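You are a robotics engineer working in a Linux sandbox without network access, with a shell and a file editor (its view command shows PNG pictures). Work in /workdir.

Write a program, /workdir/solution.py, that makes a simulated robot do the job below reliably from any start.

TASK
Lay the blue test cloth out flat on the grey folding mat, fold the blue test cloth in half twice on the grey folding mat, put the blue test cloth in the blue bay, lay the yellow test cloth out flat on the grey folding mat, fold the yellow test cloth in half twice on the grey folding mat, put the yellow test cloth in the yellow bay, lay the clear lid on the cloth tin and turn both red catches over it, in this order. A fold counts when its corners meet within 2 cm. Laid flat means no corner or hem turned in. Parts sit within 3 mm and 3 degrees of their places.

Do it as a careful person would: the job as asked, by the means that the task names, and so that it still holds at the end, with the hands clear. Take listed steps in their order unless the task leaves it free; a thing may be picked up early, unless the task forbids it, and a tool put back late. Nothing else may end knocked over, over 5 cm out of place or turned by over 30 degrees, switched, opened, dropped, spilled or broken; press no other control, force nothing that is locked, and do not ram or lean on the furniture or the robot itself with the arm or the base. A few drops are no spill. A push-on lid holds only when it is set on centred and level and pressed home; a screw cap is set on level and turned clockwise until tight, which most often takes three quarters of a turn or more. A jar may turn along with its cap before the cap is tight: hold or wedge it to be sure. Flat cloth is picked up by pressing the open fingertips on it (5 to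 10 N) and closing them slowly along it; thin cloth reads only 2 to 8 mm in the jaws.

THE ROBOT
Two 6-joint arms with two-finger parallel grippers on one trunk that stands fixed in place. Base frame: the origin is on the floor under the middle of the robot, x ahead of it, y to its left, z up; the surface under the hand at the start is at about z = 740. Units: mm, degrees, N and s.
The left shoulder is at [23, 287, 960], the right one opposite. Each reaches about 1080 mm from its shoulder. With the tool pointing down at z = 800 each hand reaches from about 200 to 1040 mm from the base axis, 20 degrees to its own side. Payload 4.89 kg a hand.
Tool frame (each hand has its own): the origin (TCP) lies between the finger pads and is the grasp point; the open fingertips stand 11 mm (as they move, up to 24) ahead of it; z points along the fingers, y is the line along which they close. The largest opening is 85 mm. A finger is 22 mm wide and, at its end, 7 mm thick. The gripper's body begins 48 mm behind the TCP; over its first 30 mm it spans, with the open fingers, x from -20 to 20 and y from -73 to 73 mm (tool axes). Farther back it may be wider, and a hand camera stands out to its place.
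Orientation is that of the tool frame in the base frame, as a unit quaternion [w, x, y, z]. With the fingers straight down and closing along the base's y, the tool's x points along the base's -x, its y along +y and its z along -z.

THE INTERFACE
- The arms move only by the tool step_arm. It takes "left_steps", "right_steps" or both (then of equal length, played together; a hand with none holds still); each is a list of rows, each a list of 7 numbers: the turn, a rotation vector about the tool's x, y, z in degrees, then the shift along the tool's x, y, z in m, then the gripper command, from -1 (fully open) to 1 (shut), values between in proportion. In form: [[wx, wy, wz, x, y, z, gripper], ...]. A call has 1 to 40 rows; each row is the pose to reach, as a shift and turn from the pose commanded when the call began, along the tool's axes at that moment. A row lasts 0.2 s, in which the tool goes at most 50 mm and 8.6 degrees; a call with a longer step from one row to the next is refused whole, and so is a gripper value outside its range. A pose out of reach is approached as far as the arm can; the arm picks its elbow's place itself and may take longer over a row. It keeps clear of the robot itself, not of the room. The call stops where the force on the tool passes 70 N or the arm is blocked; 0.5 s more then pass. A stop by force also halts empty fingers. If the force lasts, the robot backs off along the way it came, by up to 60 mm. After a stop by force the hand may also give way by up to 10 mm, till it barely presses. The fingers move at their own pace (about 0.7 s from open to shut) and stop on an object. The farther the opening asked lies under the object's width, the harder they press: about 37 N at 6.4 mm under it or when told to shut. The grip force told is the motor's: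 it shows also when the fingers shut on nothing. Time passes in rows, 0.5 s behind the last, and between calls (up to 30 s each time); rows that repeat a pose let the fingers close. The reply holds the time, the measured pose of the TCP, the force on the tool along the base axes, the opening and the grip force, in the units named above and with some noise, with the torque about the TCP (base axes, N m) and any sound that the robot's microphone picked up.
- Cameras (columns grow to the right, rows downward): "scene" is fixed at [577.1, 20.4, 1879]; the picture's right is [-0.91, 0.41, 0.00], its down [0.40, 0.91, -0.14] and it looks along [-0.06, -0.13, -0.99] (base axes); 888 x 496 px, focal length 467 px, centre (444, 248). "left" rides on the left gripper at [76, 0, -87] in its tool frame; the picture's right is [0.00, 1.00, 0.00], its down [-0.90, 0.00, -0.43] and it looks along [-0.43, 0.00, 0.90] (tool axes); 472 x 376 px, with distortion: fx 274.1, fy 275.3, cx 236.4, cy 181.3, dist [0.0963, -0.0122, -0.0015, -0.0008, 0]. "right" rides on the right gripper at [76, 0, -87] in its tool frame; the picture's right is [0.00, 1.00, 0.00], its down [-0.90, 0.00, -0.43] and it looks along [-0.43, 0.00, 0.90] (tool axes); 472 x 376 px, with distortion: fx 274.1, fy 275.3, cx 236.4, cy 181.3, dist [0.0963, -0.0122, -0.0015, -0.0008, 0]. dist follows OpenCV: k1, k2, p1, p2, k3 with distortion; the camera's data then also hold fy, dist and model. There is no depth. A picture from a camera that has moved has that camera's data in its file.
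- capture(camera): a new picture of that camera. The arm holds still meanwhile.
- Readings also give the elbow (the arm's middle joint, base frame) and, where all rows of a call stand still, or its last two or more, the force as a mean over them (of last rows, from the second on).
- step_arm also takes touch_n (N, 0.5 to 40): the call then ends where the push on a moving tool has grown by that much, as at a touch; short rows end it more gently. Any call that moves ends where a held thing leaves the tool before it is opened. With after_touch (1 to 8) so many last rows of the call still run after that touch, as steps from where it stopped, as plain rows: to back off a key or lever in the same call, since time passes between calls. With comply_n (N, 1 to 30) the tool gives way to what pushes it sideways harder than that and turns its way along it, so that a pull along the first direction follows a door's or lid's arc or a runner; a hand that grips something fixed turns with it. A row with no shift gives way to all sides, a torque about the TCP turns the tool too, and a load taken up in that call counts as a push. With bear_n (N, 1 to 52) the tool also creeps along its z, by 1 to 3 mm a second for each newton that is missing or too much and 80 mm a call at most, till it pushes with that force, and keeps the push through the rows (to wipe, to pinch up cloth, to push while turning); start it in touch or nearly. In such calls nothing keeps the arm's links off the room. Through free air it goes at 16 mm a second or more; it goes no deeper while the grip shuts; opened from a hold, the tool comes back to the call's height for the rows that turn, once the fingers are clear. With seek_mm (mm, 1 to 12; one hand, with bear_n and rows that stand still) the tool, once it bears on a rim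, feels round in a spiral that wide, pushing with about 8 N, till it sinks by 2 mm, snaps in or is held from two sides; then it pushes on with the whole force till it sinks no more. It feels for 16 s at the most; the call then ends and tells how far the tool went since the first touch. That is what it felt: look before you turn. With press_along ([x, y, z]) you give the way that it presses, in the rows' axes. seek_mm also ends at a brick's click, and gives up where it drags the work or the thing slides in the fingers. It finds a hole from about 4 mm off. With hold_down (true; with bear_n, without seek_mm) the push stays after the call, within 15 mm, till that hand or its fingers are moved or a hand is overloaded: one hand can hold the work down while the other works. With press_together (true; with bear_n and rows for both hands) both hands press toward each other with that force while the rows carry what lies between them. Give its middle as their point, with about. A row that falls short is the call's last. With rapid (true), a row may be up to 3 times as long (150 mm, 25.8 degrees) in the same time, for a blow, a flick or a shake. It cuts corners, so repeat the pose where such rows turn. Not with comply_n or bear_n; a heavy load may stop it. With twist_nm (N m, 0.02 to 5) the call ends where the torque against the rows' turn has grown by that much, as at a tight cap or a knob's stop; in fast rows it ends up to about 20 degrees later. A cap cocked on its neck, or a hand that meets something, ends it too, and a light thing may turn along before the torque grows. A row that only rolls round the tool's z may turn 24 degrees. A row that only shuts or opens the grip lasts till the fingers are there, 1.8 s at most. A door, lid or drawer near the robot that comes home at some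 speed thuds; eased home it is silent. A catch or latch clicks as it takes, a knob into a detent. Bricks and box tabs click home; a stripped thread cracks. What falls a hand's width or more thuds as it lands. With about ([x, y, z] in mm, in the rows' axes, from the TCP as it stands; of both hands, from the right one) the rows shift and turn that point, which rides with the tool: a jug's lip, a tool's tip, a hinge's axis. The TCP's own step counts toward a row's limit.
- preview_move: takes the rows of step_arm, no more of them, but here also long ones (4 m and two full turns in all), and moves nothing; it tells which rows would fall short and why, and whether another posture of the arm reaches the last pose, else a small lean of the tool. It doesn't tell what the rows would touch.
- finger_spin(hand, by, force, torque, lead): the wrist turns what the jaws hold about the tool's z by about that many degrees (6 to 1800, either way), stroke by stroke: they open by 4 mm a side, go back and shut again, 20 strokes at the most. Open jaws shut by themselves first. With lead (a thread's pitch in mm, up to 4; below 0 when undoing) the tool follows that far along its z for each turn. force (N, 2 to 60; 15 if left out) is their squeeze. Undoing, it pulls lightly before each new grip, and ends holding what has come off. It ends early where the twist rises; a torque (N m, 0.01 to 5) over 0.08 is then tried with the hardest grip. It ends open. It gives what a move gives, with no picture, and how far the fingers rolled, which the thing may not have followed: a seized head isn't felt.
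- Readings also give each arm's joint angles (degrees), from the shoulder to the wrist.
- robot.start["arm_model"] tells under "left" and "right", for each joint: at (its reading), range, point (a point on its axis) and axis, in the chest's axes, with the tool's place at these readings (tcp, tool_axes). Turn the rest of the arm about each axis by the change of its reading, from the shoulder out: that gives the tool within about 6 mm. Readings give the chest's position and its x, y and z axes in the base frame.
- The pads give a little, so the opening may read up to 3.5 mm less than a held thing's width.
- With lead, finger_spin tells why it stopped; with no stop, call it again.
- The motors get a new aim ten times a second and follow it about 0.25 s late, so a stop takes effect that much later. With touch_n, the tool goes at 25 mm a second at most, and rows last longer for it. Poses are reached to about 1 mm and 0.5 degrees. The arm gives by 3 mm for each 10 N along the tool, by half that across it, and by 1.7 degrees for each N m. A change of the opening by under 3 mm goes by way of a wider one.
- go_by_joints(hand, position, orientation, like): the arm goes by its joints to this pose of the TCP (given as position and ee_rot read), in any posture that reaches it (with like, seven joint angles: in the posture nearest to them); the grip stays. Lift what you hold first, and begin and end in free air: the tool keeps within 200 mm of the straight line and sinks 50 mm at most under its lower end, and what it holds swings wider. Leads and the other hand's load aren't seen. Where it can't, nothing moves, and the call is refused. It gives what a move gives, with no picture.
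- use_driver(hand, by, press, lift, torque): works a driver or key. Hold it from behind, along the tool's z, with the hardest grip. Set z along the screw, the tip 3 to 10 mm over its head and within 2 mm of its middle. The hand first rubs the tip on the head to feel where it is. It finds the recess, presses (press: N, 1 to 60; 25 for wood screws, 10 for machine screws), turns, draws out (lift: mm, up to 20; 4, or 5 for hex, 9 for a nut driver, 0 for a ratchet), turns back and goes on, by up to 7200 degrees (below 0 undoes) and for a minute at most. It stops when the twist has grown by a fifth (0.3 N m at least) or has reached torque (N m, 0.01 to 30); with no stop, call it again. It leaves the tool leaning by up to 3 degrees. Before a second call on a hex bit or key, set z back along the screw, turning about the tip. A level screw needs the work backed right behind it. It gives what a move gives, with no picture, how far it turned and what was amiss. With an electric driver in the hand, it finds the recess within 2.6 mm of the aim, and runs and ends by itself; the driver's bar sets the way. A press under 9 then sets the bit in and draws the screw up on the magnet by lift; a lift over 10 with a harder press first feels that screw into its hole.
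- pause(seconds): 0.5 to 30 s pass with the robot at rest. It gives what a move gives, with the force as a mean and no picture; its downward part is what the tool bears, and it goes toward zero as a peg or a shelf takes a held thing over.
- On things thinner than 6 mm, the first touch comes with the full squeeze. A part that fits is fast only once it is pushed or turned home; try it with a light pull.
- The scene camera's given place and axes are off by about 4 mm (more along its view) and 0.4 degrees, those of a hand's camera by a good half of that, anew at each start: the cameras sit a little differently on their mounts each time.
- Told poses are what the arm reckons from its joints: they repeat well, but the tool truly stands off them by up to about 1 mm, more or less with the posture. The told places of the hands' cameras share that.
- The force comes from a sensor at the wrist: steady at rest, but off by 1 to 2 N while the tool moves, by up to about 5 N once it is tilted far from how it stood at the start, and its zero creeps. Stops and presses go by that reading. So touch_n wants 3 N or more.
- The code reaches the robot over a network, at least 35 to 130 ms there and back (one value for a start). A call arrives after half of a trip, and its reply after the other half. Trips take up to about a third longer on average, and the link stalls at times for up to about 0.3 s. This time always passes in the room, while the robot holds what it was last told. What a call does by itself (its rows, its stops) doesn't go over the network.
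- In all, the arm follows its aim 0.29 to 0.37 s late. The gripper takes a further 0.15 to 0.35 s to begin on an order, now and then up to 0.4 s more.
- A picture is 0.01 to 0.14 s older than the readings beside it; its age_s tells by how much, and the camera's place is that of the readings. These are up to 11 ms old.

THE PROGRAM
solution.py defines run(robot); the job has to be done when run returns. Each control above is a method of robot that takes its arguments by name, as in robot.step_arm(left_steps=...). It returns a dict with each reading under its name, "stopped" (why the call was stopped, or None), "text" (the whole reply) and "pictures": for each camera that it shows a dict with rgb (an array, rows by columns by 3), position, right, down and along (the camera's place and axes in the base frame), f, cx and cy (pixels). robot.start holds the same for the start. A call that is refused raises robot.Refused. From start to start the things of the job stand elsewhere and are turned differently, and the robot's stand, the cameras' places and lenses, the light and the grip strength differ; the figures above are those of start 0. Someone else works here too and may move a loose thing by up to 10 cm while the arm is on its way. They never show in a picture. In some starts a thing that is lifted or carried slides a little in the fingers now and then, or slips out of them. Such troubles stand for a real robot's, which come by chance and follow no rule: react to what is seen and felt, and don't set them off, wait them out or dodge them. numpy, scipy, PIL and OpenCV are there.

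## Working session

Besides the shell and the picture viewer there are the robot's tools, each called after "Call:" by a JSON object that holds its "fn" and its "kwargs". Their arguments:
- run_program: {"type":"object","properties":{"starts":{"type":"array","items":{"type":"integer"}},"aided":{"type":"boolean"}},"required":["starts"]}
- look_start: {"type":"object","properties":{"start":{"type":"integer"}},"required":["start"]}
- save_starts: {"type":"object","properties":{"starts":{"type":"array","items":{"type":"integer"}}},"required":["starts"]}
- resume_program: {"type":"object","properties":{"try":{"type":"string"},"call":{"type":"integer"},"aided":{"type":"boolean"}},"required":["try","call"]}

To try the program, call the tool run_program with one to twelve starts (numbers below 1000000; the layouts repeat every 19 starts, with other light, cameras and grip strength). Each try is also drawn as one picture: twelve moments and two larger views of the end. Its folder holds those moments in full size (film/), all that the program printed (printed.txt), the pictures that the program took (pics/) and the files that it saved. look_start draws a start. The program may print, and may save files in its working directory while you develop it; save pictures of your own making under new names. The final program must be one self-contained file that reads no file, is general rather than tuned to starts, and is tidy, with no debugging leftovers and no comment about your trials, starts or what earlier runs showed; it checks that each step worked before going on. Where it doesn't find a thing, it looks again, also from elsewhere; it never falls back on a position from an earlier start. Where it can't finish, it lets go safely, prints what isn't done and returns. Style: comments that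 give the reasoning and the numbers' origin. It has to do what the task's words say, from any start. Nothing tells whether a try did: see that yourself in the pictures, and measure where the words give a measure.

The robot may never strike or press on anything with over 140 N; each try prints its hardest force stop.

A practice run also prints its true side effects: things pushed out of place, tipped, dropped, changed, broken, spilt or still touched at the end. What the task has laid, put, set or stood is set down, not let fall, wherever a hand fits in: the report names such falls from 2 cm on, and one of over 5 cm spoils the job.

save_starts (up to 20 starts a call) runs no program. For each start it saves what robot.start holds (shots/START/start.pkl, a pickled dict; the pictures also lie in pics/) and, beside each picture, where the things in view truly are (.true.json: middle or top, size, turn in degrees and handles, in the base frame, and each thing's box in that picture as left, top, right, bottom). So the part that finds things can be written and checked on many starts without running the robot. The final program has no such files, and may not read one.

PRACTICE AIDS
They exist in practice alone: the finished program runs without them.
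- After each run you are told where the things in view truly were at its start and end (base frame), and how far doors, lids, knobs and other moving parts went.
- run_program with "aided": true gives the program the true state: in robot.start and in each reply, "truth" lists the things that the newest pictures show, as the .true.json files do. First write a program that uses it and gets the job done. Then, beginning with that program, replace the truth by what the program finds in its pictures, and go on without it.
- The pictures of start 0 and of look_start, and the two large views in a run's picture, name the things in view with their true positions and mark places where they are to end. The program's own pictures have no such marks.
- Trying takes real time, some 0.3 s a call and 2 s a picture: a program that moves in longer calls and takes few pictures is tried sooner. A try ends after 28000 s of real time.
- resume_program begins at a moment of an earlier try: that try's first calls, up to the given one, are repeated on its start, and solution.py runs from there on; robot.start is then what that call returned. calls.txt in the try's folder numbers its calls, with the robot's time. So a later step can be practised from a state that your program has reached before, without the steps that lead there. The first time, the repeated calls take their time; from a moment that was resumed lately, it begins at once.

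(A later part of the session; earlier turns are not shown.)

View /workdir/dev/v/a.jpg

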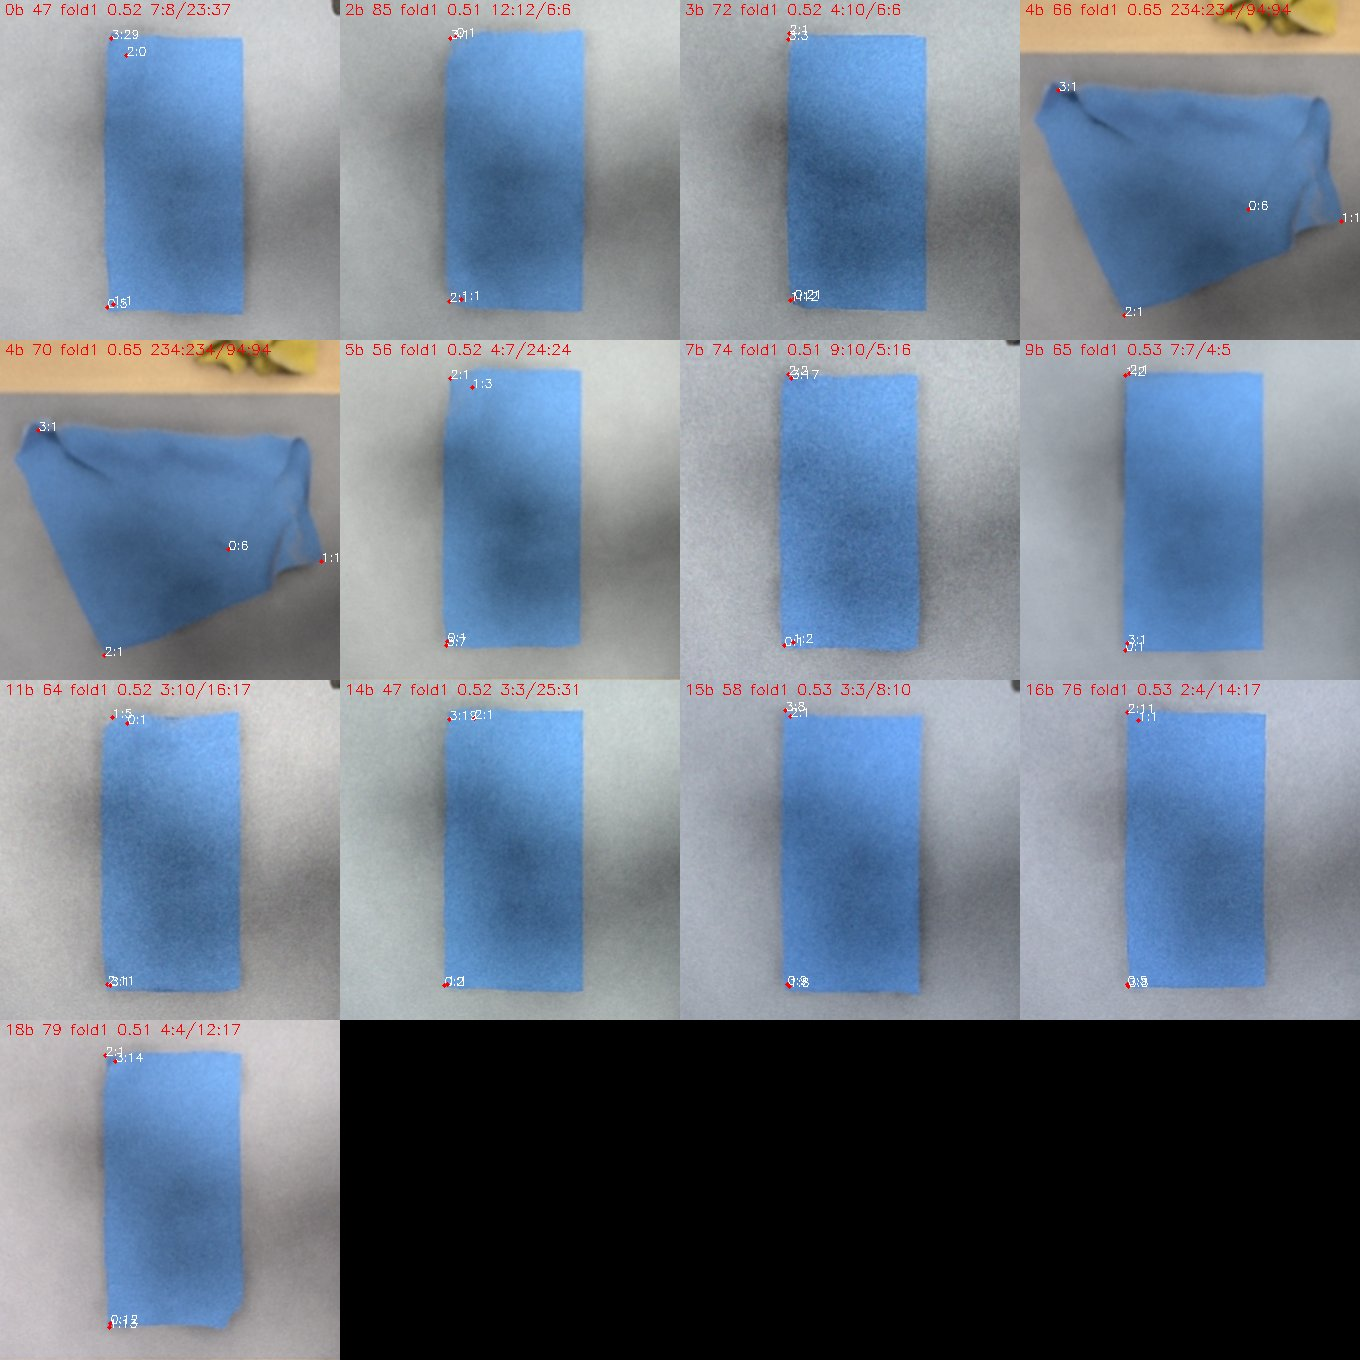

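View /workdir/dev/v/b.jpg

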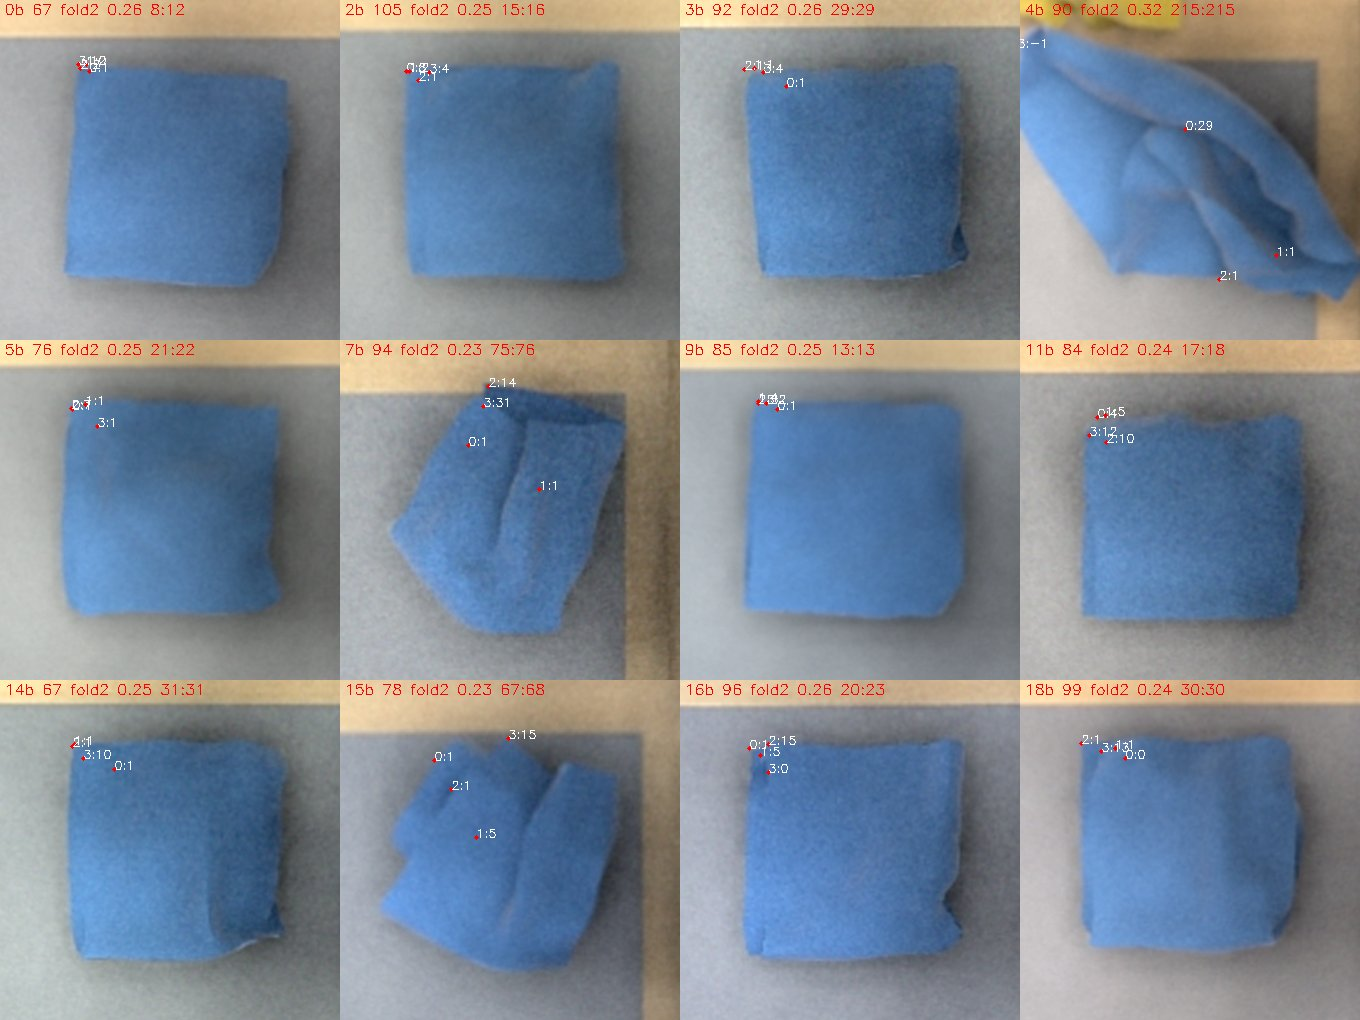

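View /workdir/dev/v/c.jpg

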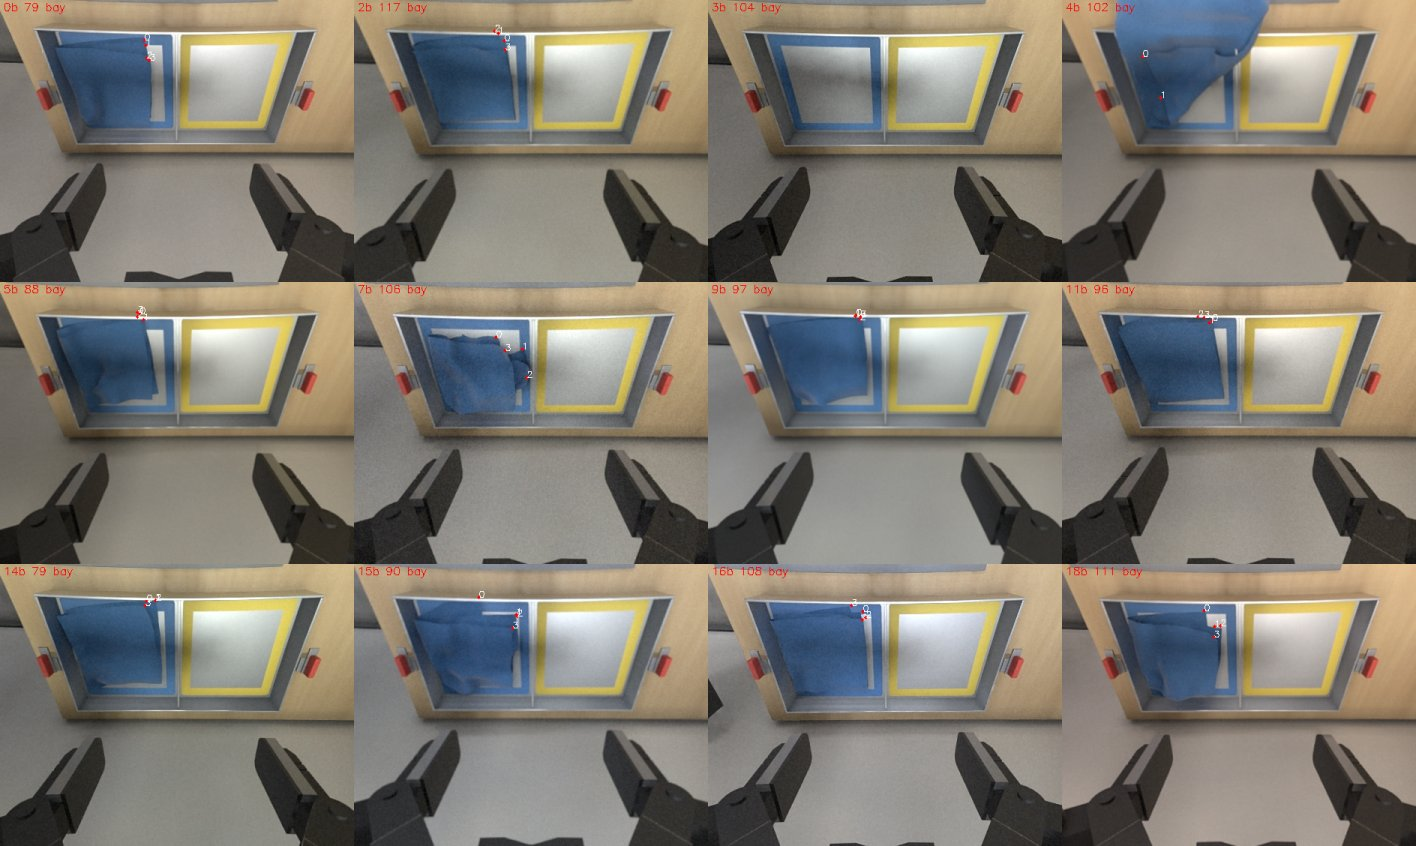

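```bash
cd /workdir/dev; ls; cat p1_base.py
```

```text
after.py
allcaps.py
allv.py
an.py
base0.py
col.py
d0.py
d1.py
e1.py
e10.py
e11.py
e12.py
e13.py
e14.py
e15.py
e2.py
e3.py
e4.py
e5.py
e6.py
e7.py
e8.py
e9.py
f1.py
g.py
g1.py
g2.py
g3.py
heaps.py
look.py
mk.sh
p1_base.py
p2_see.py
p3_bench.py
p4_cloth.py
p4_old.py
peek.py
r.sh
raw.py
rep.sh
seq.py
seq2.py
show.py
t1.py
t10.py
t11.py
t12.py
t13.py
t14.py
t15.py
t16.py
t17.py
t18.py
t19.py
t2.py
t20.py
t3.py
t4.py
t5.py
t6.py
t7.py
t8.py
t9.py
two.py
u.py
v
x10.py
x13.py
x6.py
x8.py
x9.py
x_common.py
y1.py
y2.py
z_log.py
import cv2
import numpy as np
from scipy import ndimage, optimize
from scipy.spatial.transform import Rotation

HANDS = ("left", "right")
SIDE = {"left": 1.0, "right": -1.0}          # sign of y on the hand's own side
OTHER = {"left": "right", "right": "left"}
TABLE_Z = 740.0
MAT_Z = 742.0
UP = np.array([0.0, 0.0, 1.0])


class Trouble(Exception):
    """A step did not work."""


def vec(*values):
    return np.array(values, float)


def at(xy, z):
    return vec(xy[0], xy[1], z)


def norm(v):
    return float(np.linalg.norm(v))


def unit(v):
    return np.asarray(v, float) / max(norm(v), 1e-9)


def heading(v):
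    return float(np.degrees(np.arctan2(v[1], v[0])))


def way(degrees):
    return vec(np.cos(np.radians(degrees)), np.sin(np.radians(degrees)))


def left_of(v):
    return vec(-v[1], v[0])


def wrap(degrees, period=360.0):
    return (degrees + period / 2) % period - period / 2


def turn(axis, degrees):
    return Rotation.from_rotvec(unit(axis) * degrees, degrees=True).as_matrix()


def down(yaw=0.0, lean=None):
    """Tool axes with the fingers down, closing across the heading `yaw`.

    `lean` is a level vector: the fingertips swing that way by its length in degrees.
    """
    axes = turn(UP, yaw) @ np.diag([-1.0, 1.0, -1.0])
    if lean is not None and norm(lean) > 0:
        axes = turn(vec(lean[1], -lean[0], 0), norm(lean)) @ axes
    return axes


def attitude(hand, place, axes):
    """The yaw and lean that give these axes. The yaw is taken on the turn that the wrist can make there.

    The last joint swings 175 degrees either way from the arm's own heading; the arm's plane passes
    through its base axis at (60, 420) and 133 mm beside the tool (arm_model).
    """
    lean = unit(axes[:2, 2]) * np.degrees(np.arccos(np.clip(-axes[2, 2], -1, 1)))
    x = down(0, lean).T @ axes[:, 0]
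    reach = place[:2] - vec(60, 420 * SIDE[hand])
    middle = heading(reach) + SIDE[hand] * np.degrees(np.arcsin(133 / max(norm(reach), 200)))
    return middle + wrap(heading((x[0], -x[1])) - middle), lean


def tip_length(gap):
    """How far the fingertips stand ahead of the TCP: 24 mm shut and 11 mm open, on a 57 mm link."""
    return 24.8 - 57.15 * (1 - np.sqrt(1 - (gap / 114.3 - 0.1) ** 2))


def tips(place, axes, gap, step=None):
    """The way point that puts the fingertips, not the TCP, at this place."""
    return place - axes[:, 2] * tip_length(gap), axes, gap, step


def eye(place, height, yaw=0.0, lean=-10.0):
    """The way point from which a hand's camera, `height` above a place, has it in the part that no finger hides.

    The camera rides at (76, 0, -87) on the tool, and that part's middle lies 16 degrees off the tool's axis.
    """
    axes = down(yaw, way(yaw) * lean)
    ray = down(yaw, way(yaw) * (lean + 16))[:, 2]
    return place + ray * height / ray[2] - axes @ vec(76, 0, -87), axes, 85


class Picture:
    """A camera's picture with its geometry."""

    def __init__(self, data, mount=np.zeros(6)):
        """`mount` corrects the told place (mm) and axes (degrees), both along the camera's own axes."""
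        self.data = data
        self.rgb = np.ascontiguousarray(data["rgb"])
        told = np.array([data["right"], data["down"], data["along"]], float)
        self.position = np.array(data["position"], float) + mount[:3] @ told
        self.axes = Rotation.from_rotvec(mount[3:], degrees=True).as_matrix() @ told
        self.matrix = np.array([[data["f"], 0, data["cx"]], [0, data.get("fy", data["f"]), data["cy"]], [0, 0, 1]])
        self.dist = np.array(data.get("dist", [0] * 5), float)

    def project(self, points):
        local = (np.asarray(points, float) - self.position) @ self.axes.T
        depth = np.maximum(local[..., 2], 1e-3)
        x, y = np.clip(local[..., 0] / depth, -2, 2), np.clip(local[..., 1] / depth, -2, 2)
        k1, k2, p1, p2, k3 = self.dist
        r2 = x * x + y * y
        gain = 1 + r2 * (k1 + r2 * (k2 + r2 * k3))
        u = x * gain + 2 * p1 * x * y + p2 * (r2 + 2 * x * x)
        v = y * gain + 2 * p2 * x * y + p1 * (r2 + 2 * y * y)
        return np.stack([u, v], -1) * np.diag(self.matrix)[:2] + self.matrix[:2, 2]

    def on_plane(self, pixels, z):
        """The level places of the points at height z that these pixels show."""
        pixels = np.asarray(pixels, float)
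        flat = cv2.undistortPoints(pixels.reshape(-1, 1, 2), self.matrix, self.dist).reshape(-1, 2)
        rays = np.c_[flat, np.ones(len(flat))] @ self.axes
        places = self.position[:2] + rays[:, :2] * ((z - self.position[2]) / rays[:, 2:])
        return places.reshape(pixels.shape)


class Arms:
    """Absolute moves of one or both hands, on top of step_arm's relative rows."""

    def __init__(self, robot):
        self.robot = robot
        self.state = dict(robot.start)
        self.order = {h: 0.0 if self.gap(h) < 10 else min(85.0, round(self.gap(h))) for h in HANDS}
        self.aim = {h: None for h in HANDS}
        self.mount = {camera: np.zeros(6) for camera in (*HANDS, "scene")}

    def note(self, reply):
        self.state.update(reply)
        return reply

    def pos(self, hand):
        return np.array(self.state[hand + "_position"], float)

    def rot(self, hand):
        w, x, y, z = self.state[hand + "_ee_rot"]
        return Rotation.from_quat([x, y, z, w]).as_matrix()

    def gap(self, hand):
        return self.state[hand + "_finger_gap"]

    def force(self, hand):
        return np.array(self.state[hand + "_ft_force"], float)

    def look(self, camera):
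        return Picture(self.note(self.robot.capture(camera=camera))["pictures"][camera], self.mount[camera])

    def origin(self, hand, pressed):
        """The pose that rows count from. A hand that presses stands off its aim, so the aim is used then."""
        return self.aim[hand] if pressed and self.aim[hand] else (self.pos(hand), self.rot(hand))

    def play(self, poses, pressed=False, **options):
        """Run absolute poses (place, axes, gap), one a row; False if the call ended early."""
        for first in range(0, len(next(iter(poses.values()))), 40):
            rows = {}
            for hand, chunk in poses.items():
                place, axes = self.origin(hand, pressed)
                rows[hand + "_steps"] = [
                    [*Rotation.from_matrix(axes.T @ r).as_rotvec(degrees=True), *(axes.T @ (p - place) / 1000), 1 - g / 42.5]
                    for p, r, g in chunk[first:first + 40]]
            reply = self.note(self.robot.step_arm(**rows, **options))
            ends = {hand: chunk[first:first + 40][-1] for hand, chunk in poses.items()}
            done = not reply["stopped"] and all(norm(self.pos(h) - end[0]) < 10 for h, end in ends.items())
            for hand, end in ends.items():
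                self.order[hand], self.aim[hand] = end[2], end[:2] if done else None
            if not done:
                return False
        return True

    def move(self, paths, step=45.0, pressed=False, **options):
        """Take the hands together through way points (place, axes, gap, mm a row); None keeps a value."""
        now = {h: (*self.origin(h, pressed), self.order[h]) for h in paths}
        poses = {h: [] for h in paths}
        for index in range(max(len(path) for path in paths.values())):
            legs, count = {}, 1
            for hand, path in paths.items():
                point = (tuple(path[index]) if index < len(path) else ()) + (None,) * 4
                goal = tuple(old if new is None else new for old, new in zip(now[hand], point))
                ends = [np.r_[place, np.hstack(attitude(hand, place, axes))] for place, axes, _ in (now[hand], goal)]
                leg = ends[1] - ends[0]
                # A row may hold 50 mm and 8.6 degrees.
                count = max(count, int(np.ceil(norm(leg[:3]) / (point[3] or step))), int(np.ceil((abs(leg[3]) + norm(leg[4:])) / 8.3)))
                legs[hand] = goal, ends
            for hand, (goal, ends) in legs.items():
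                poses[hand] += [(row[:3], down(row[3], row[4:]), goal[2]) for row in np.linspace(*ends, count + 1)[1:]]
                now[hand] = goal
        return self.play(poses, pressed, **options)

    def go(self, hand, place=None, axes=None, gap=None, **options):
        return self.move({hand: [(place, axes, gap)]}, **options)

    def view(self, hand, pose, **others):
        """Go to a pose and look. A picture may be 0.14 s older than its pose, so the hand first comes to rest."""
        self.move({hand: [pose, (), ()], **{other: [point] for other, point in others.items()}})
        return self.look(hand)

    def strain(self, hand, path):
        """Degrees by which a path comes too near the stretched elbow or the wrist's end stop; 0 if it is easy."""
        model = self.robot.start["arm_model"][hand]
        points, axes, known = (np.array(model[key], float) for key in ("point", "axis", "at"))
        joints = np.array(self.state[hand + "_joint angles"], float)
        worst = 0.0
        for place, goal, *_ in path:
            # Newton steps from the last posture follow the same branch as the moving arm.
            for _ in range(25):
                rot, shift, columns = np.eye(3), np.array(self.state["chest position"], float), []
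                for point, axis, step in zip(points, axes, Rotation.from_rotvec(axes * (joints - known)[:, None], degrees=True).as_matrix()):
                    columns.append((rot @ point + shift, rot @ axis))
                    rot, shift = rot @ step, shift + rot @ (point - step @ point)
                tcp = rot @ model["tcp"] + shift
                error = np.r_[(place - tcp) / 300, Rotation.from_matrix(goal @ (rot @ np.transpose(model["tool_axes"])).T).as_rotvec()]
                if norm(error) < 0.005:
                    break
                through, about = np.array(columns).transpose(1, 0, 2)
                jacobian = np.c_[np.cross(about, tcp - through) / 300, about].T
                change = jacobian.T @ np.linalg.solve(jacobian @ jacobian.T + 0.002 * np.eye(6), error)
                joints += np.degrees(change) * min(1.0, 0.6 / norm(change))
            worst = max(worst, 18 - joints[3], abs(joints[6]) - 167, 300 * norm(error) - 2)
        return worst
```

```bash
cd /workdir/dev; cat p4_cloth.py
```

```text
CLOTH = 277.0        # a flat cloth's side
GIVE = 1 / 3         # mm by which the arm gives for a newton along the tool
BITE = 38.0          # the cloth buckles in waves of 35 mm, so a grip gathers that much and a little more


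class Grip:
    """Fingers that bear on the cloth `wide` apart round `start` and meet at `end`.

    `step` is how much higher the finger at `end` stands, on top of the layers.
    """

    def __init__(self, start, end, wide, yaw, step=0.0):
        self.start, self.end, self.wide, self.yaw, self.step = start, end, wide, wrap(yaw, 180), step
        self.floor, self.press, self.lean = MAT_Z, 1.5, vec(0, 0)

    def facing(self, yaw):
        """The gripper closes alike after a half turn; take the turn that is nearer to this yaw."""
        self.yaw = yaw + wrap(self.yaw - yaw, 180)
        return self

    def feet(self):
        return self.start + np.outer((-1, 1), way(self.yaw + 90)) * (self.wide / 2 + 7)

    def axes(self, gap=0):
        return down(self.yaw, self.lean + unit(self.end - self.start) * np.degrees(self.step / (max(gap, 16) + 7)))

    def pose(self, gap, lift, step=None):
        """The way point at which the lowest fingertip edge is `lift` over the floor."""
        axes = self.axes(gap)
        z = self.floor + lift + (gap / 2 + 5) * abs(axes[2, 1]) + 11 * abs(axes[2, 0])
        return tips(at(self.end + (self.start - self.end) * gap / self.wide, z), axes, gap, step)


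def pinch(spot, ridge, wide=45.0):
    """Both fingers on the cloth raise a ridge between them. Only the top layer comes up."""
    return Grip(spot, spot, wide, heading(ridge))


def plough(rim, inward, step=1.5, bite=BITE):
    """One finger holds the cloth down while the other sweeps its rim up from the mat, with all its layers."""
    return Grip(rim + inward * (bite - 12) / 2, rim + inward * bite, bite + 12, heading(inward) + 90, step)


def by_hands(pair):
    """The left hand takes the grip farther left, or else the nearer one."""
    return dict(zip(HANDS, sorted(pair, key=lambda grip: 0.15 * grip.end[0] - grip.end[1])))


class Folder:
    """Spreads, folds and stows one cloth.

    A sharp bend stays in the cloth as a crease, and a creased corner stands up. So all grips keep off the corners.
    """

    def __init__(self, arms, bench, colour):
        self.arms, self.bench, self.colour = arms, bench, colour
        self.mat = Box(bench.mat, 0, MAT_SIZE)
        # Both hands reach best at y = 0; the mat has 70 mm to spare on that side.
        self.middle = bench.mat + vec(0, np.clip(-80 - bench.mat[1], 0, 70))
        self.held = [self.middle]
        self.sense = -1 if colour == "blue" else 1
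        self.random = np.random.default_rng(0)

    def look(self, spot):
        arms = self.arms
        if spot[0] < self.mat.centre[0] + 120:
            pose = eye(at(spot, MAT_Z), 460)
        else:
            pose = eye(at(vec(spot[0], min(spot[1], -20)), MAT_Z), 380, lean=15)
        plan = Plan(arms.view("right", pose, left=self.bench.parked("left")), spot, vec(270, 330), z=MAT_Z + 3, grey=self.bench.grey)
        # The bays are framed in the cloths' colours.
        return find_cloth(plan, self.colour, self.bench.tin.outside(plan.xy) > 8)

    def find(self, first):
        """The cloth's whole outline. Look where it should be, then on the mat and round it."""
        spots = [first, self.middle] + [self.mat.centre + offset for offset in ((330, 120), (330, -160), (0, 250), (0, -150))]
        for spot in spots:
            for _ in range(3):
                outline = self.look(spot)
                if not outline:
                    break
                if outline.whole:
                    return outline
                spot = outline.centre
            if outline:
                return outline
        raise Trouble(f"the {self.colour} cloth is not in sight")

    def is_free(self, grip):
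        """Clear of the tin and the back wall, and no finger has to climb the mat's edge."""
        climbs = self.mat.outside(grip.feet()).max() > -8 and self.mat.outside(grip.end) < 8
        return not climbs and self.bench.tin.outside(grip.feet()).min() > 45 and grip.start[0] < self.mat.centre[0] + 420

    def bear(self, grips, force):
        """Set the open fingertips on the cloth and find the depth at which they press with this force."""
        arms = self.arms
        for grip in grips.values():
            grip.floor = MAT_Z if self.mat.outside(grip.start) < 0 else TABLE_Z
        if not arms.move({h: [g.pose(g.wide, 80), g.pose(g.wide, 25), ()] for h, g in grips.items()}):
            return False
        zero = {h: arms.force(h)[2] for h in grips}
        for attempt in range(4):
            if not arms.move({h: [g.pose(g.wide, -g.press, 9), (), ()] for h, g in grips.items()}, pressed=attempt > 0):
                return False
            felt = {h: arms.force(h)[2] - zero[h] for h in grips}
            for hand, grip in grips.items():
                grip.press += 2.0 if felt[hand] < 1 else (force - felt[hand]) * GIVE
            if min(felt.values()) >= 1:
                break
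        dbg('FELT', *felt.values())
        return True

    def take(self, grips, force=6.0):
        """Press on the cloth, shut the fingers along it and lift it a little; True if every hand holds some."""
        arms = self.arms
        if not self.bear(grips, force):
            return False
        shares = [*np.linspace(1, 0, 8), 0]
        for _ in range(3):
            # The fingers follow their order a row later than the arm does. Shut, they are so stiff that they
            # chatter on the mat, so they leave it as soon as the cloth stands between them.
            rows = {h: [g.pose(g.wide * now, (force * GIVE + 1.5) * max(0, 1 - now / 0.3) - g.press)[:2] + (g.wide * then,)
                        for now, then in zip(shares, shares[1:])] for h, g in grips.items()}
            if arms.play(rows, pressed=True) or max(map(arms.gap, grips)) < 5:
                break
            left = max(arms.gap(h) / g.wide for h, g in grips.items())
            shares = [left] + [share for share in shares if share < left - 0.07 or share == 0]
        arms.move({h: [g.pose(0, 20 + max(0, -g.press), 12)] for h, g in grips.items()}, pressed=True)
        dbg('GRIP', *[arms.gap(h) for h in grips])
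        # Empty fingers read under 1 mm.
        return all(arms.gap(h) > 1.0 for h in grips)

    def release(self, hands, onward=vec(0, 0), gap=28):
        """Open, and leave the way that the gripped hem is to fall."""
        places = {h: self.arms.pos(h) + at(30 * onward, 0) for h in hands}
        self.arms.move({h: [(None, None, gap), (), (place + 20 * UP, None, None, 20), (place + 70 * UP,)] for h, place in places.items()})

    def fetch(self, outline):
        """Lift the cloth by a jutting point and draw it out along the mat; a true corner then trails."""
        arms = self.arms
        options = []
        for corner in outline.corners:
            grip = plough(corner.tip, corner.inward)
            for hand in HANDS:
                # Pointing down, a hand reaches 925 mm from its arm's base axis.
                reach = norm(grip.start - vec(60, 420 * SIDE[hand]))
                cost = abs(corner.angle - 85) + 0.1 * reach + 10 * max(0, reach - 890) + 200 * (not self.is_free(grip))
                options.append((cost + 40 * (hand == "left") + 25 * self.random.random(), hand, grip))
        _, hand, grip = min(options, key=lambda option: option[0])
        if hand == "left":
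            arms.go("right", *self.bench.parked("right"))
        end = self.middle + vec(0, -165 if hand == "right" else -100)
        if self.take({hand: grip}):
            # The cloth's diagonal is 390 mm long.
            arms.move({hand: [(at(grip.end - vec(60, 0), 950),), (at(end + vec(30, 370), 1130), down()), (), (),
                              tips(at(end, 765), down(0, vec(0, 20)), 0, 35)]})
            self.held = [end]
        self.release([hand], vec(0, -1))

    def along_hem(self, outline, first, last):
        """Grips on the hem that runs counterclockwise between two corners."""
        along = unit(last - first)
        grips = []
        for corner, sense in ((first, 1), (last, -1)):
            spot = corner + sense * OPT['inset'] * along
            grips.append(plough(spot - left_of(along) * outline.depth(spot), left_of(along)))
        return grips

    def choose(self, outline):
        """Two grips to hang the cloth from, best the ends of a hem.

        What hung lowest last time was free to fall open, so true corners and hems are likeliest there.
        """
        def trailing(place):
            if len(self.held) == 1:
                return norm(place - self.held[0])
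            return abs(cross(unit(self.held[1] - self.held[0]), place - self.held[0]))

        farthest = max(trailing(point) for point in outline.points[::5])
        options = []
        if outline.area > 0.82 * CLOTH ** 2:
            quad = outline.quad()
            for side, (length, stray, _) in enumerate(zip(*outline.flaws())):
                ends = quad[side], quad[(side + 1) % 4]
                score = 1.5 * trailing(np.mean(ends, 0)) / farthest - max(0, abs(length - CLOTH) - 6) / 14 - stray / 8
                options.append((score + 5, self.along_hem(outline, *ends), 'quad'))

        def genuine(corner):
            share = trailing(corner.tip) / farthest
            square = np.exp(-((corner.angle - 90) / 28) ** 2) * (0.5 + 0.5 * min(1, min(corner.edges) / 70))
            return np.log(square * (1.0 if share > 0.9 else 0.7 if share > 0.4 else 0.4) + 0.03)

        for first in outline.corners:
            for last in outline.corners:
                count = (last.index - first.index) % len(outline.points)
                chord = norm(last.tip - first.tip)
                if not 0 < count <= len(outline.points) / 2:
                    continue
                arc = outline.arc(first.index, first.index + count)
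                score = genuine(first) + genuine(last) - 1.4 * (chord > CLOTH + 18) - 0.7 * (2 * count > CLOTH + 35)
                if abs(chord - CLOTH) < 18 and np.abs(cross(arc - arc[0], unit(arc[-1] - arc[0]))).max() < 14 and min(first.angle, last.angle) > 65:
                    options.append((score + 1, self.along_hem(outline, first.tip, last.tip), 'hem'))
                options.append((score + min(0, chord - 220) / 100, [plough(c.tip, c.inward) for c in (first, last)], 'points'))

        def has_room(first, last):
            # Upright hands need 125 mm side by side. One behind the other, the left wrist stands out between them.
            span = last.start - first.start
            return norm(span) > (125 if abs(span[1]) > 0.45 * norm(span) else 215)

        # A little chance keeps a stubborn shape from meeting the same grips again.
        options = [(score + 0.3 * self.random.normal(), grips, kind) for score, grips, kind in options
                   if has_room(*grips) and all(map(self.is_free, grips))]
        if options:
            dbg('CHOICE', max(options, key=lambda option: option[0])[2], *[f'{k}={v}' for k, v in OPT.items()])
        return max(options, key=lambda option: option[0])[1] if options else None

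    def spread(self, outline, pair):
        """Hang the cloth taut between the hands and draw it down onto the mat, the same face up."""
        arms = self.arms
        grips = by_hands(pair)
        ends = {h: g.end for h, g in grips.items()}
        span = ends["left"] - ends["right"]
        spin = wrap(90 - heading(span))
        ahead = vec(np.sign(cross(span, outline.centre - ends["right"])), 0)

        def awkward(yaws):
            # The camera stands 85 mm out behind each hand, and must miss the other hand.
            cameras = {h: ends[h] - 85 * way(yaws[h]) for h in HANDS}
            room = min(norm(cameras["left"] - cameras["right"]) + 20, *(norm(cameras[h] - ends[OTHER[h]]) for h in HANDS))
            over = max(abs(SIDE[h] * (yaws[h] + extra) + 21) - 151 for h in HANDS for extra in (0, spin))
            return sum(abs(yaws[h] + spin / 2) for h in HANDS) + 8 * max(0, 140 - room) + 50 * max(0, over)

        yaws = min(({"left": grips["left"].yaw + a, "right": grips["right"].yaw + b} for a in (-180, 0, 180) for b in (-180, 0, 180)), key=awkward)
        dbg('PAIR', ends['left'], ends['right'], 'spin', spin, 'ahead', ahead[0], *yaws.values())
        if not self.take({h: g.facing(yaws[h]) for h, g in grips.items()}):
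            return self.release(HANDS)
        # It hangs over the edge of the mat that its lower hem is to lie at, as far as the arms allow.
        start = vec(np.clip(self.middle[0] - 190 * ahead[0], 250, 745), self.middle[1])
        middle, half = (ends["left"] + ends["right"]) / 2, norm(span) / 2 - 4
        arms.move({h: [(at(middle + share * (start - middle) + SIDE[h] * half * way(90 - spin * (1 - share)), z), down(yaws[h] + spin * share))
                       for share, z in ((0, 850), (0.15, 950), (0.4, 1020), (0.7, 1045), (1, 1045))] for h in HANDS})

        def pull():
            return (arms.force("right")[1] - arms.force("left")[1]) / 2

        for _ in range(3):
            if pull() > 0.75 or min(map(arms.gap, HANDS)) < 1 or arms.move(
                    {h: [(at(start + vec(0, SIDE[h] * 180), 1045), None, None, 3.5)] for h in HANDS}, touch_n=3):
                break
        half = (arms.pos("left")[1] - arms.pos("right")[1]) / 2 - np.clip(1 + 1.2 * pull(), 0, 6)
        dbg('WIDTH', 2 * half, pull(), *map(arms.gap, HANDS))
        end = self.middle + ahead * (CLOTH / 2 - BITE + 16)

        def pose(hand, place, z, tilt=0, step=None, gap=0):
            return tips(at(place + vec(0, SIDE[hand] * half), z), down(yaws[hand] + spin, -ahead * tilt), gap, step)

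        tilt, high = OPT['tilt'], OPT['high']
        for _ in range(3):
            if arms.move({h: [pose(h, start, 1000), pose(h, end - 40 * ahead, 800, tilt, 35), pose(h, end, 775, tilt, 20),
                              pose(h, end, MAT_Z + high, tilt, 10)] for h in HANDS}) or max(map(arms.gap, HANDS)) < 1:
                break
            start = (arms.pos("left") + arms.pos("right"))[:2] / 2
        self.held = [end + vec(0, SIDE[h] * half) for h in HANDS]
        self.release(HANDS, ahead)

    def smooth(self, outline):
        """Slide the cloth by the hem that trailed, so that the hem that was held rolls out from under it."""
        arms = self.arms
        quad = outline.quad()
        first, last = max(zip(quad, np.roll(quad, -1, 0)), key=lambda ends: norm(np.mean(ends, 0) - np.mean(self.held, 0)))
        along = unit(last - first)
        inward = left_of(along)
        spots = first + 50 * along, last - 50 * along
        grips = by_hands([pinch(spot + inward * (16 - outline.depth(spot)), inward, 50).facing(0) for spot in spots])
        room = -self.mat.outside(np.array(spots)).max() if abs(inward[0]) > 0.7 else 0
        if room > 30 and self.bear(grips, 5.0):
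            poses = {h: g.pose(g.wide, -g.press) for h, g in grips.items()}
            shift = at(-inward * min(room - 15, OPT['drag']), 0)
            arms.move({h: [(p, None, None), (p + shift + vec(0, 1.5 * SIDE[h], 0), None, None, 8), (), (p + shift + 40 * UP, None, None, 20)]
                       for h, (p, *_) in poses.items()}, pressed=True)

    def is_flat(self, outline):
        """A hem turned in takes 17 mm or more off a side, a corner turned in 12 mm off its tip."""
        lengths, strays, cuts = outline.flaws()
        dbg('FLAWS', outline.area / CLOTH ** 2 * 100, lengths, strays, cuts)
        return np.abs(lengths - CLOTH).max() < 10 and strays.max() < 7 and cuts.max() < 16 and self.mat.outside(outline.points).max() < -5

    def fold_once(self, flat):
        """Lift the cloth by its middle line, so that the halves hang evenly, and lay it down toward the tin."""
        arms = self.arms
        quad = flat.quad()
        near, far = quad[:2].mean(0), quad[2:].mean(0)
        along = unit(far - near)
        grips = {"left": pinch(near + 12 * along, along).facing(0), "right": pinch(far - 12 * along, along).facing(0)}
        if not self.take(grips):
            self.release(HANDS)
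            return False
        half = norm(far - near) / 2 - 12
        top = MAT_Z + CLOTH / 2 + 14
        goal = self.middle + vec(-12, -70)

        def pose(hand, place, z, yaw=0, tilt=0, step=None):
            return tips(at(place - SIDE[hand] * half * way(yaw), z), down(yaw, vec(0, tilt)), 0, step)

        arms.move({h: [pose(h, (near + far) / 2, MAT_Z + 85, heading(along), 0, 25), pose(h, (near + far) / 2, top, heading(along), 0, 25),
                       pose(h, goal + vec(0, 152), top, 0, 0, 30), (), pose(h, goal + vec(0, 50), MAT_Z + 32, 0, 20, 25),
                       pose(h, goal, MAT_Z + 14, 0, 25, 18)] for h in HANDS})
        self.release(HANDS, vec(0, -1), 24)
        self.held = [goal + vec(-half, 0), goal + vec(half, 0)]
        return True

    def fold_again(self, strip):
        arms = self.arms
        quad = strip.quad()
        vertex, rim = quad[1:3].mean(0), (quad[0] + quad[3]) / 2
        inward = left_of(unit(quad[0] - quad[3]))
        lower, upper = pinch(rim, inward).facing(-90), pinch(vertex - 13 * inward, inward).facing(90)
        lower.lean, upper.lean = -4 * inward, -5 * inward
        grips = {"left": lower, "right": upper}
        arms.go("right", at(vertex + 60 * inward, 900), upper.axes(), 45)
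        self.bear({"left": lower}, 5)
        arms.look("left"); tell(self.colour, 'borne')

        def shifted(drag, lean):
            lower.start = lower.end = rim + drag * inward
            lower.lean = lean * inward
            return lower.pose(lower.wide, -lower.press, 5)

        arms.move({"left": [shifted(OPT['drag2'], -4), ()]}, pressed=True)
        arms.look("left"); tell(self.colour, 'drag')
        rock = shifted(OPT['drag2'], 0)
        lower.press += 1.5
        arms.move({"left": [rock, shifted(OPT['drag2'] - 1, OPT['lean2']), ()]}, pressed=True)
        self.bear({"right": upper}, 8)
        shares = [*np.linspace(1, 0, 7), 0, 0]
        arms.play({h: [g.pose(g.wide * now, -g.press * min(1, 0.3 + 4 * now))[:2] + (g.wide * then,) for now, then in zip(shares, shares[1:])]
                   for h, g in grips.items()}, pressed=True)
        middle, half = (lower.end + upper.end) / 2, norm(lower.end - upper.end) / 2
        onward = vec(self.sense, 0)
        goal = vec(self.mat.centre[0] + (40 if self.sense < 0 else 10), max(self.mat.centre[1] - 120, -250))

        def pose(hand, place, z, yaw=90, tilt=0, step=None, gap=0):
            lean = -way(yaw) * (grips[hand].lean @ inward) - onward * tilt
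            return tips(at(place + SIDE[hand] * half * way(yaw), MAT_Z + z), down(-SIDE[hand] * 90 + yaw - 90, lean), gap, step)

        yaw, tilt = heading(-inward), OPT['tilt2']
        arms.move({h: [pose(h, middle, 70, yaw, 0, 20), ()] for h in HANDS}, pressed=True)
        dbg('GRIP', *[arms.gap(h) for h in grips]); arms.look("left"); tell(self.colour, 'z70')
        arms.move({h: [pose(h, middle, 148, yaw, 0, 20), pose(h, goal - 148 * onward, 148, 90, 0, 30), (), ()] for h in HANDS})
        arms.look("left"); tell(self.colour, 'hang')
        arms.move({h: [pose(h, goal - 50 * onward, 32, 90, 0.8 * tilt, 25), pose(h, goal, 15, 90, tilt, 18)] for h in HANDS})
        self.release(HANDS, 0.5 * onward, 24)
        self.held = [goal + vec(0, -half), goal + vec(0, half)]
        return True

    def stow(self, packet, bay):
        arms = self.arms
        onward = vec(self.sense, 0)
        spot = self.held[0] + vec(0, -OPT['out4'])
        grip = Grip(spot + 12 * onward, spot, 50, 90).facing(90)
        grip.lean = -onward * OPT['tilt4']
        arms.move({"right": [grip.pose(50, 80), grip.pose(50, 20), grip.pose(50, 2, 9), ()]})
        arms.look("right"); tell(self.colour, 'open4')
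        shares = [*np.linspace(1, 0, 6), 0, 0]
        arms.play({"right": [grip.pose(50 * now, 2 + 2 * (1 - now))[:2] + (50 * then,) for now, then in zip(shares, shares[1:])]})
        dbg('GRIP', arms.gap("right")); arms.look("right"); tell(self.colour, 'shut4')
        diagonal = turn(UP, bay.yaw)[:2, :2] @ vec(self.sense, -1)

        def pose(place, z, lean, step=25, gap=0):
            return tips(at(place, z), down(90 + bay.yaw, vec(0, -lean)), gap, step)

        entry, end = bay.centre - 92 * diagonal, bay.centre + diagonal * vec(62, 52)
        high = OPT['high4']
        arms.move({"right": [pose(spot + 0.15 * (entry - spot), MAT_Z + 0.6 * high, 10), pose(entry, MAT_Z + high, 20), ()]})
        arms.look("right"); tell(self.colour, 'entry')
        arms.move({"right": [pose(bay.centre - 10 * diagonal, MAT_Z + 0.5 * high + 30, 20), pose(end - 15 * diagonal, 778, 22, 18), pose(end, 760, 22, 12), ()]})
        place = arms.pos("right")
        arms.move({"right": [(None, None, 22), (), (place + 30 * UP, None, None, 12), (place + vec(0, 50, 130),)]})
        return True
```

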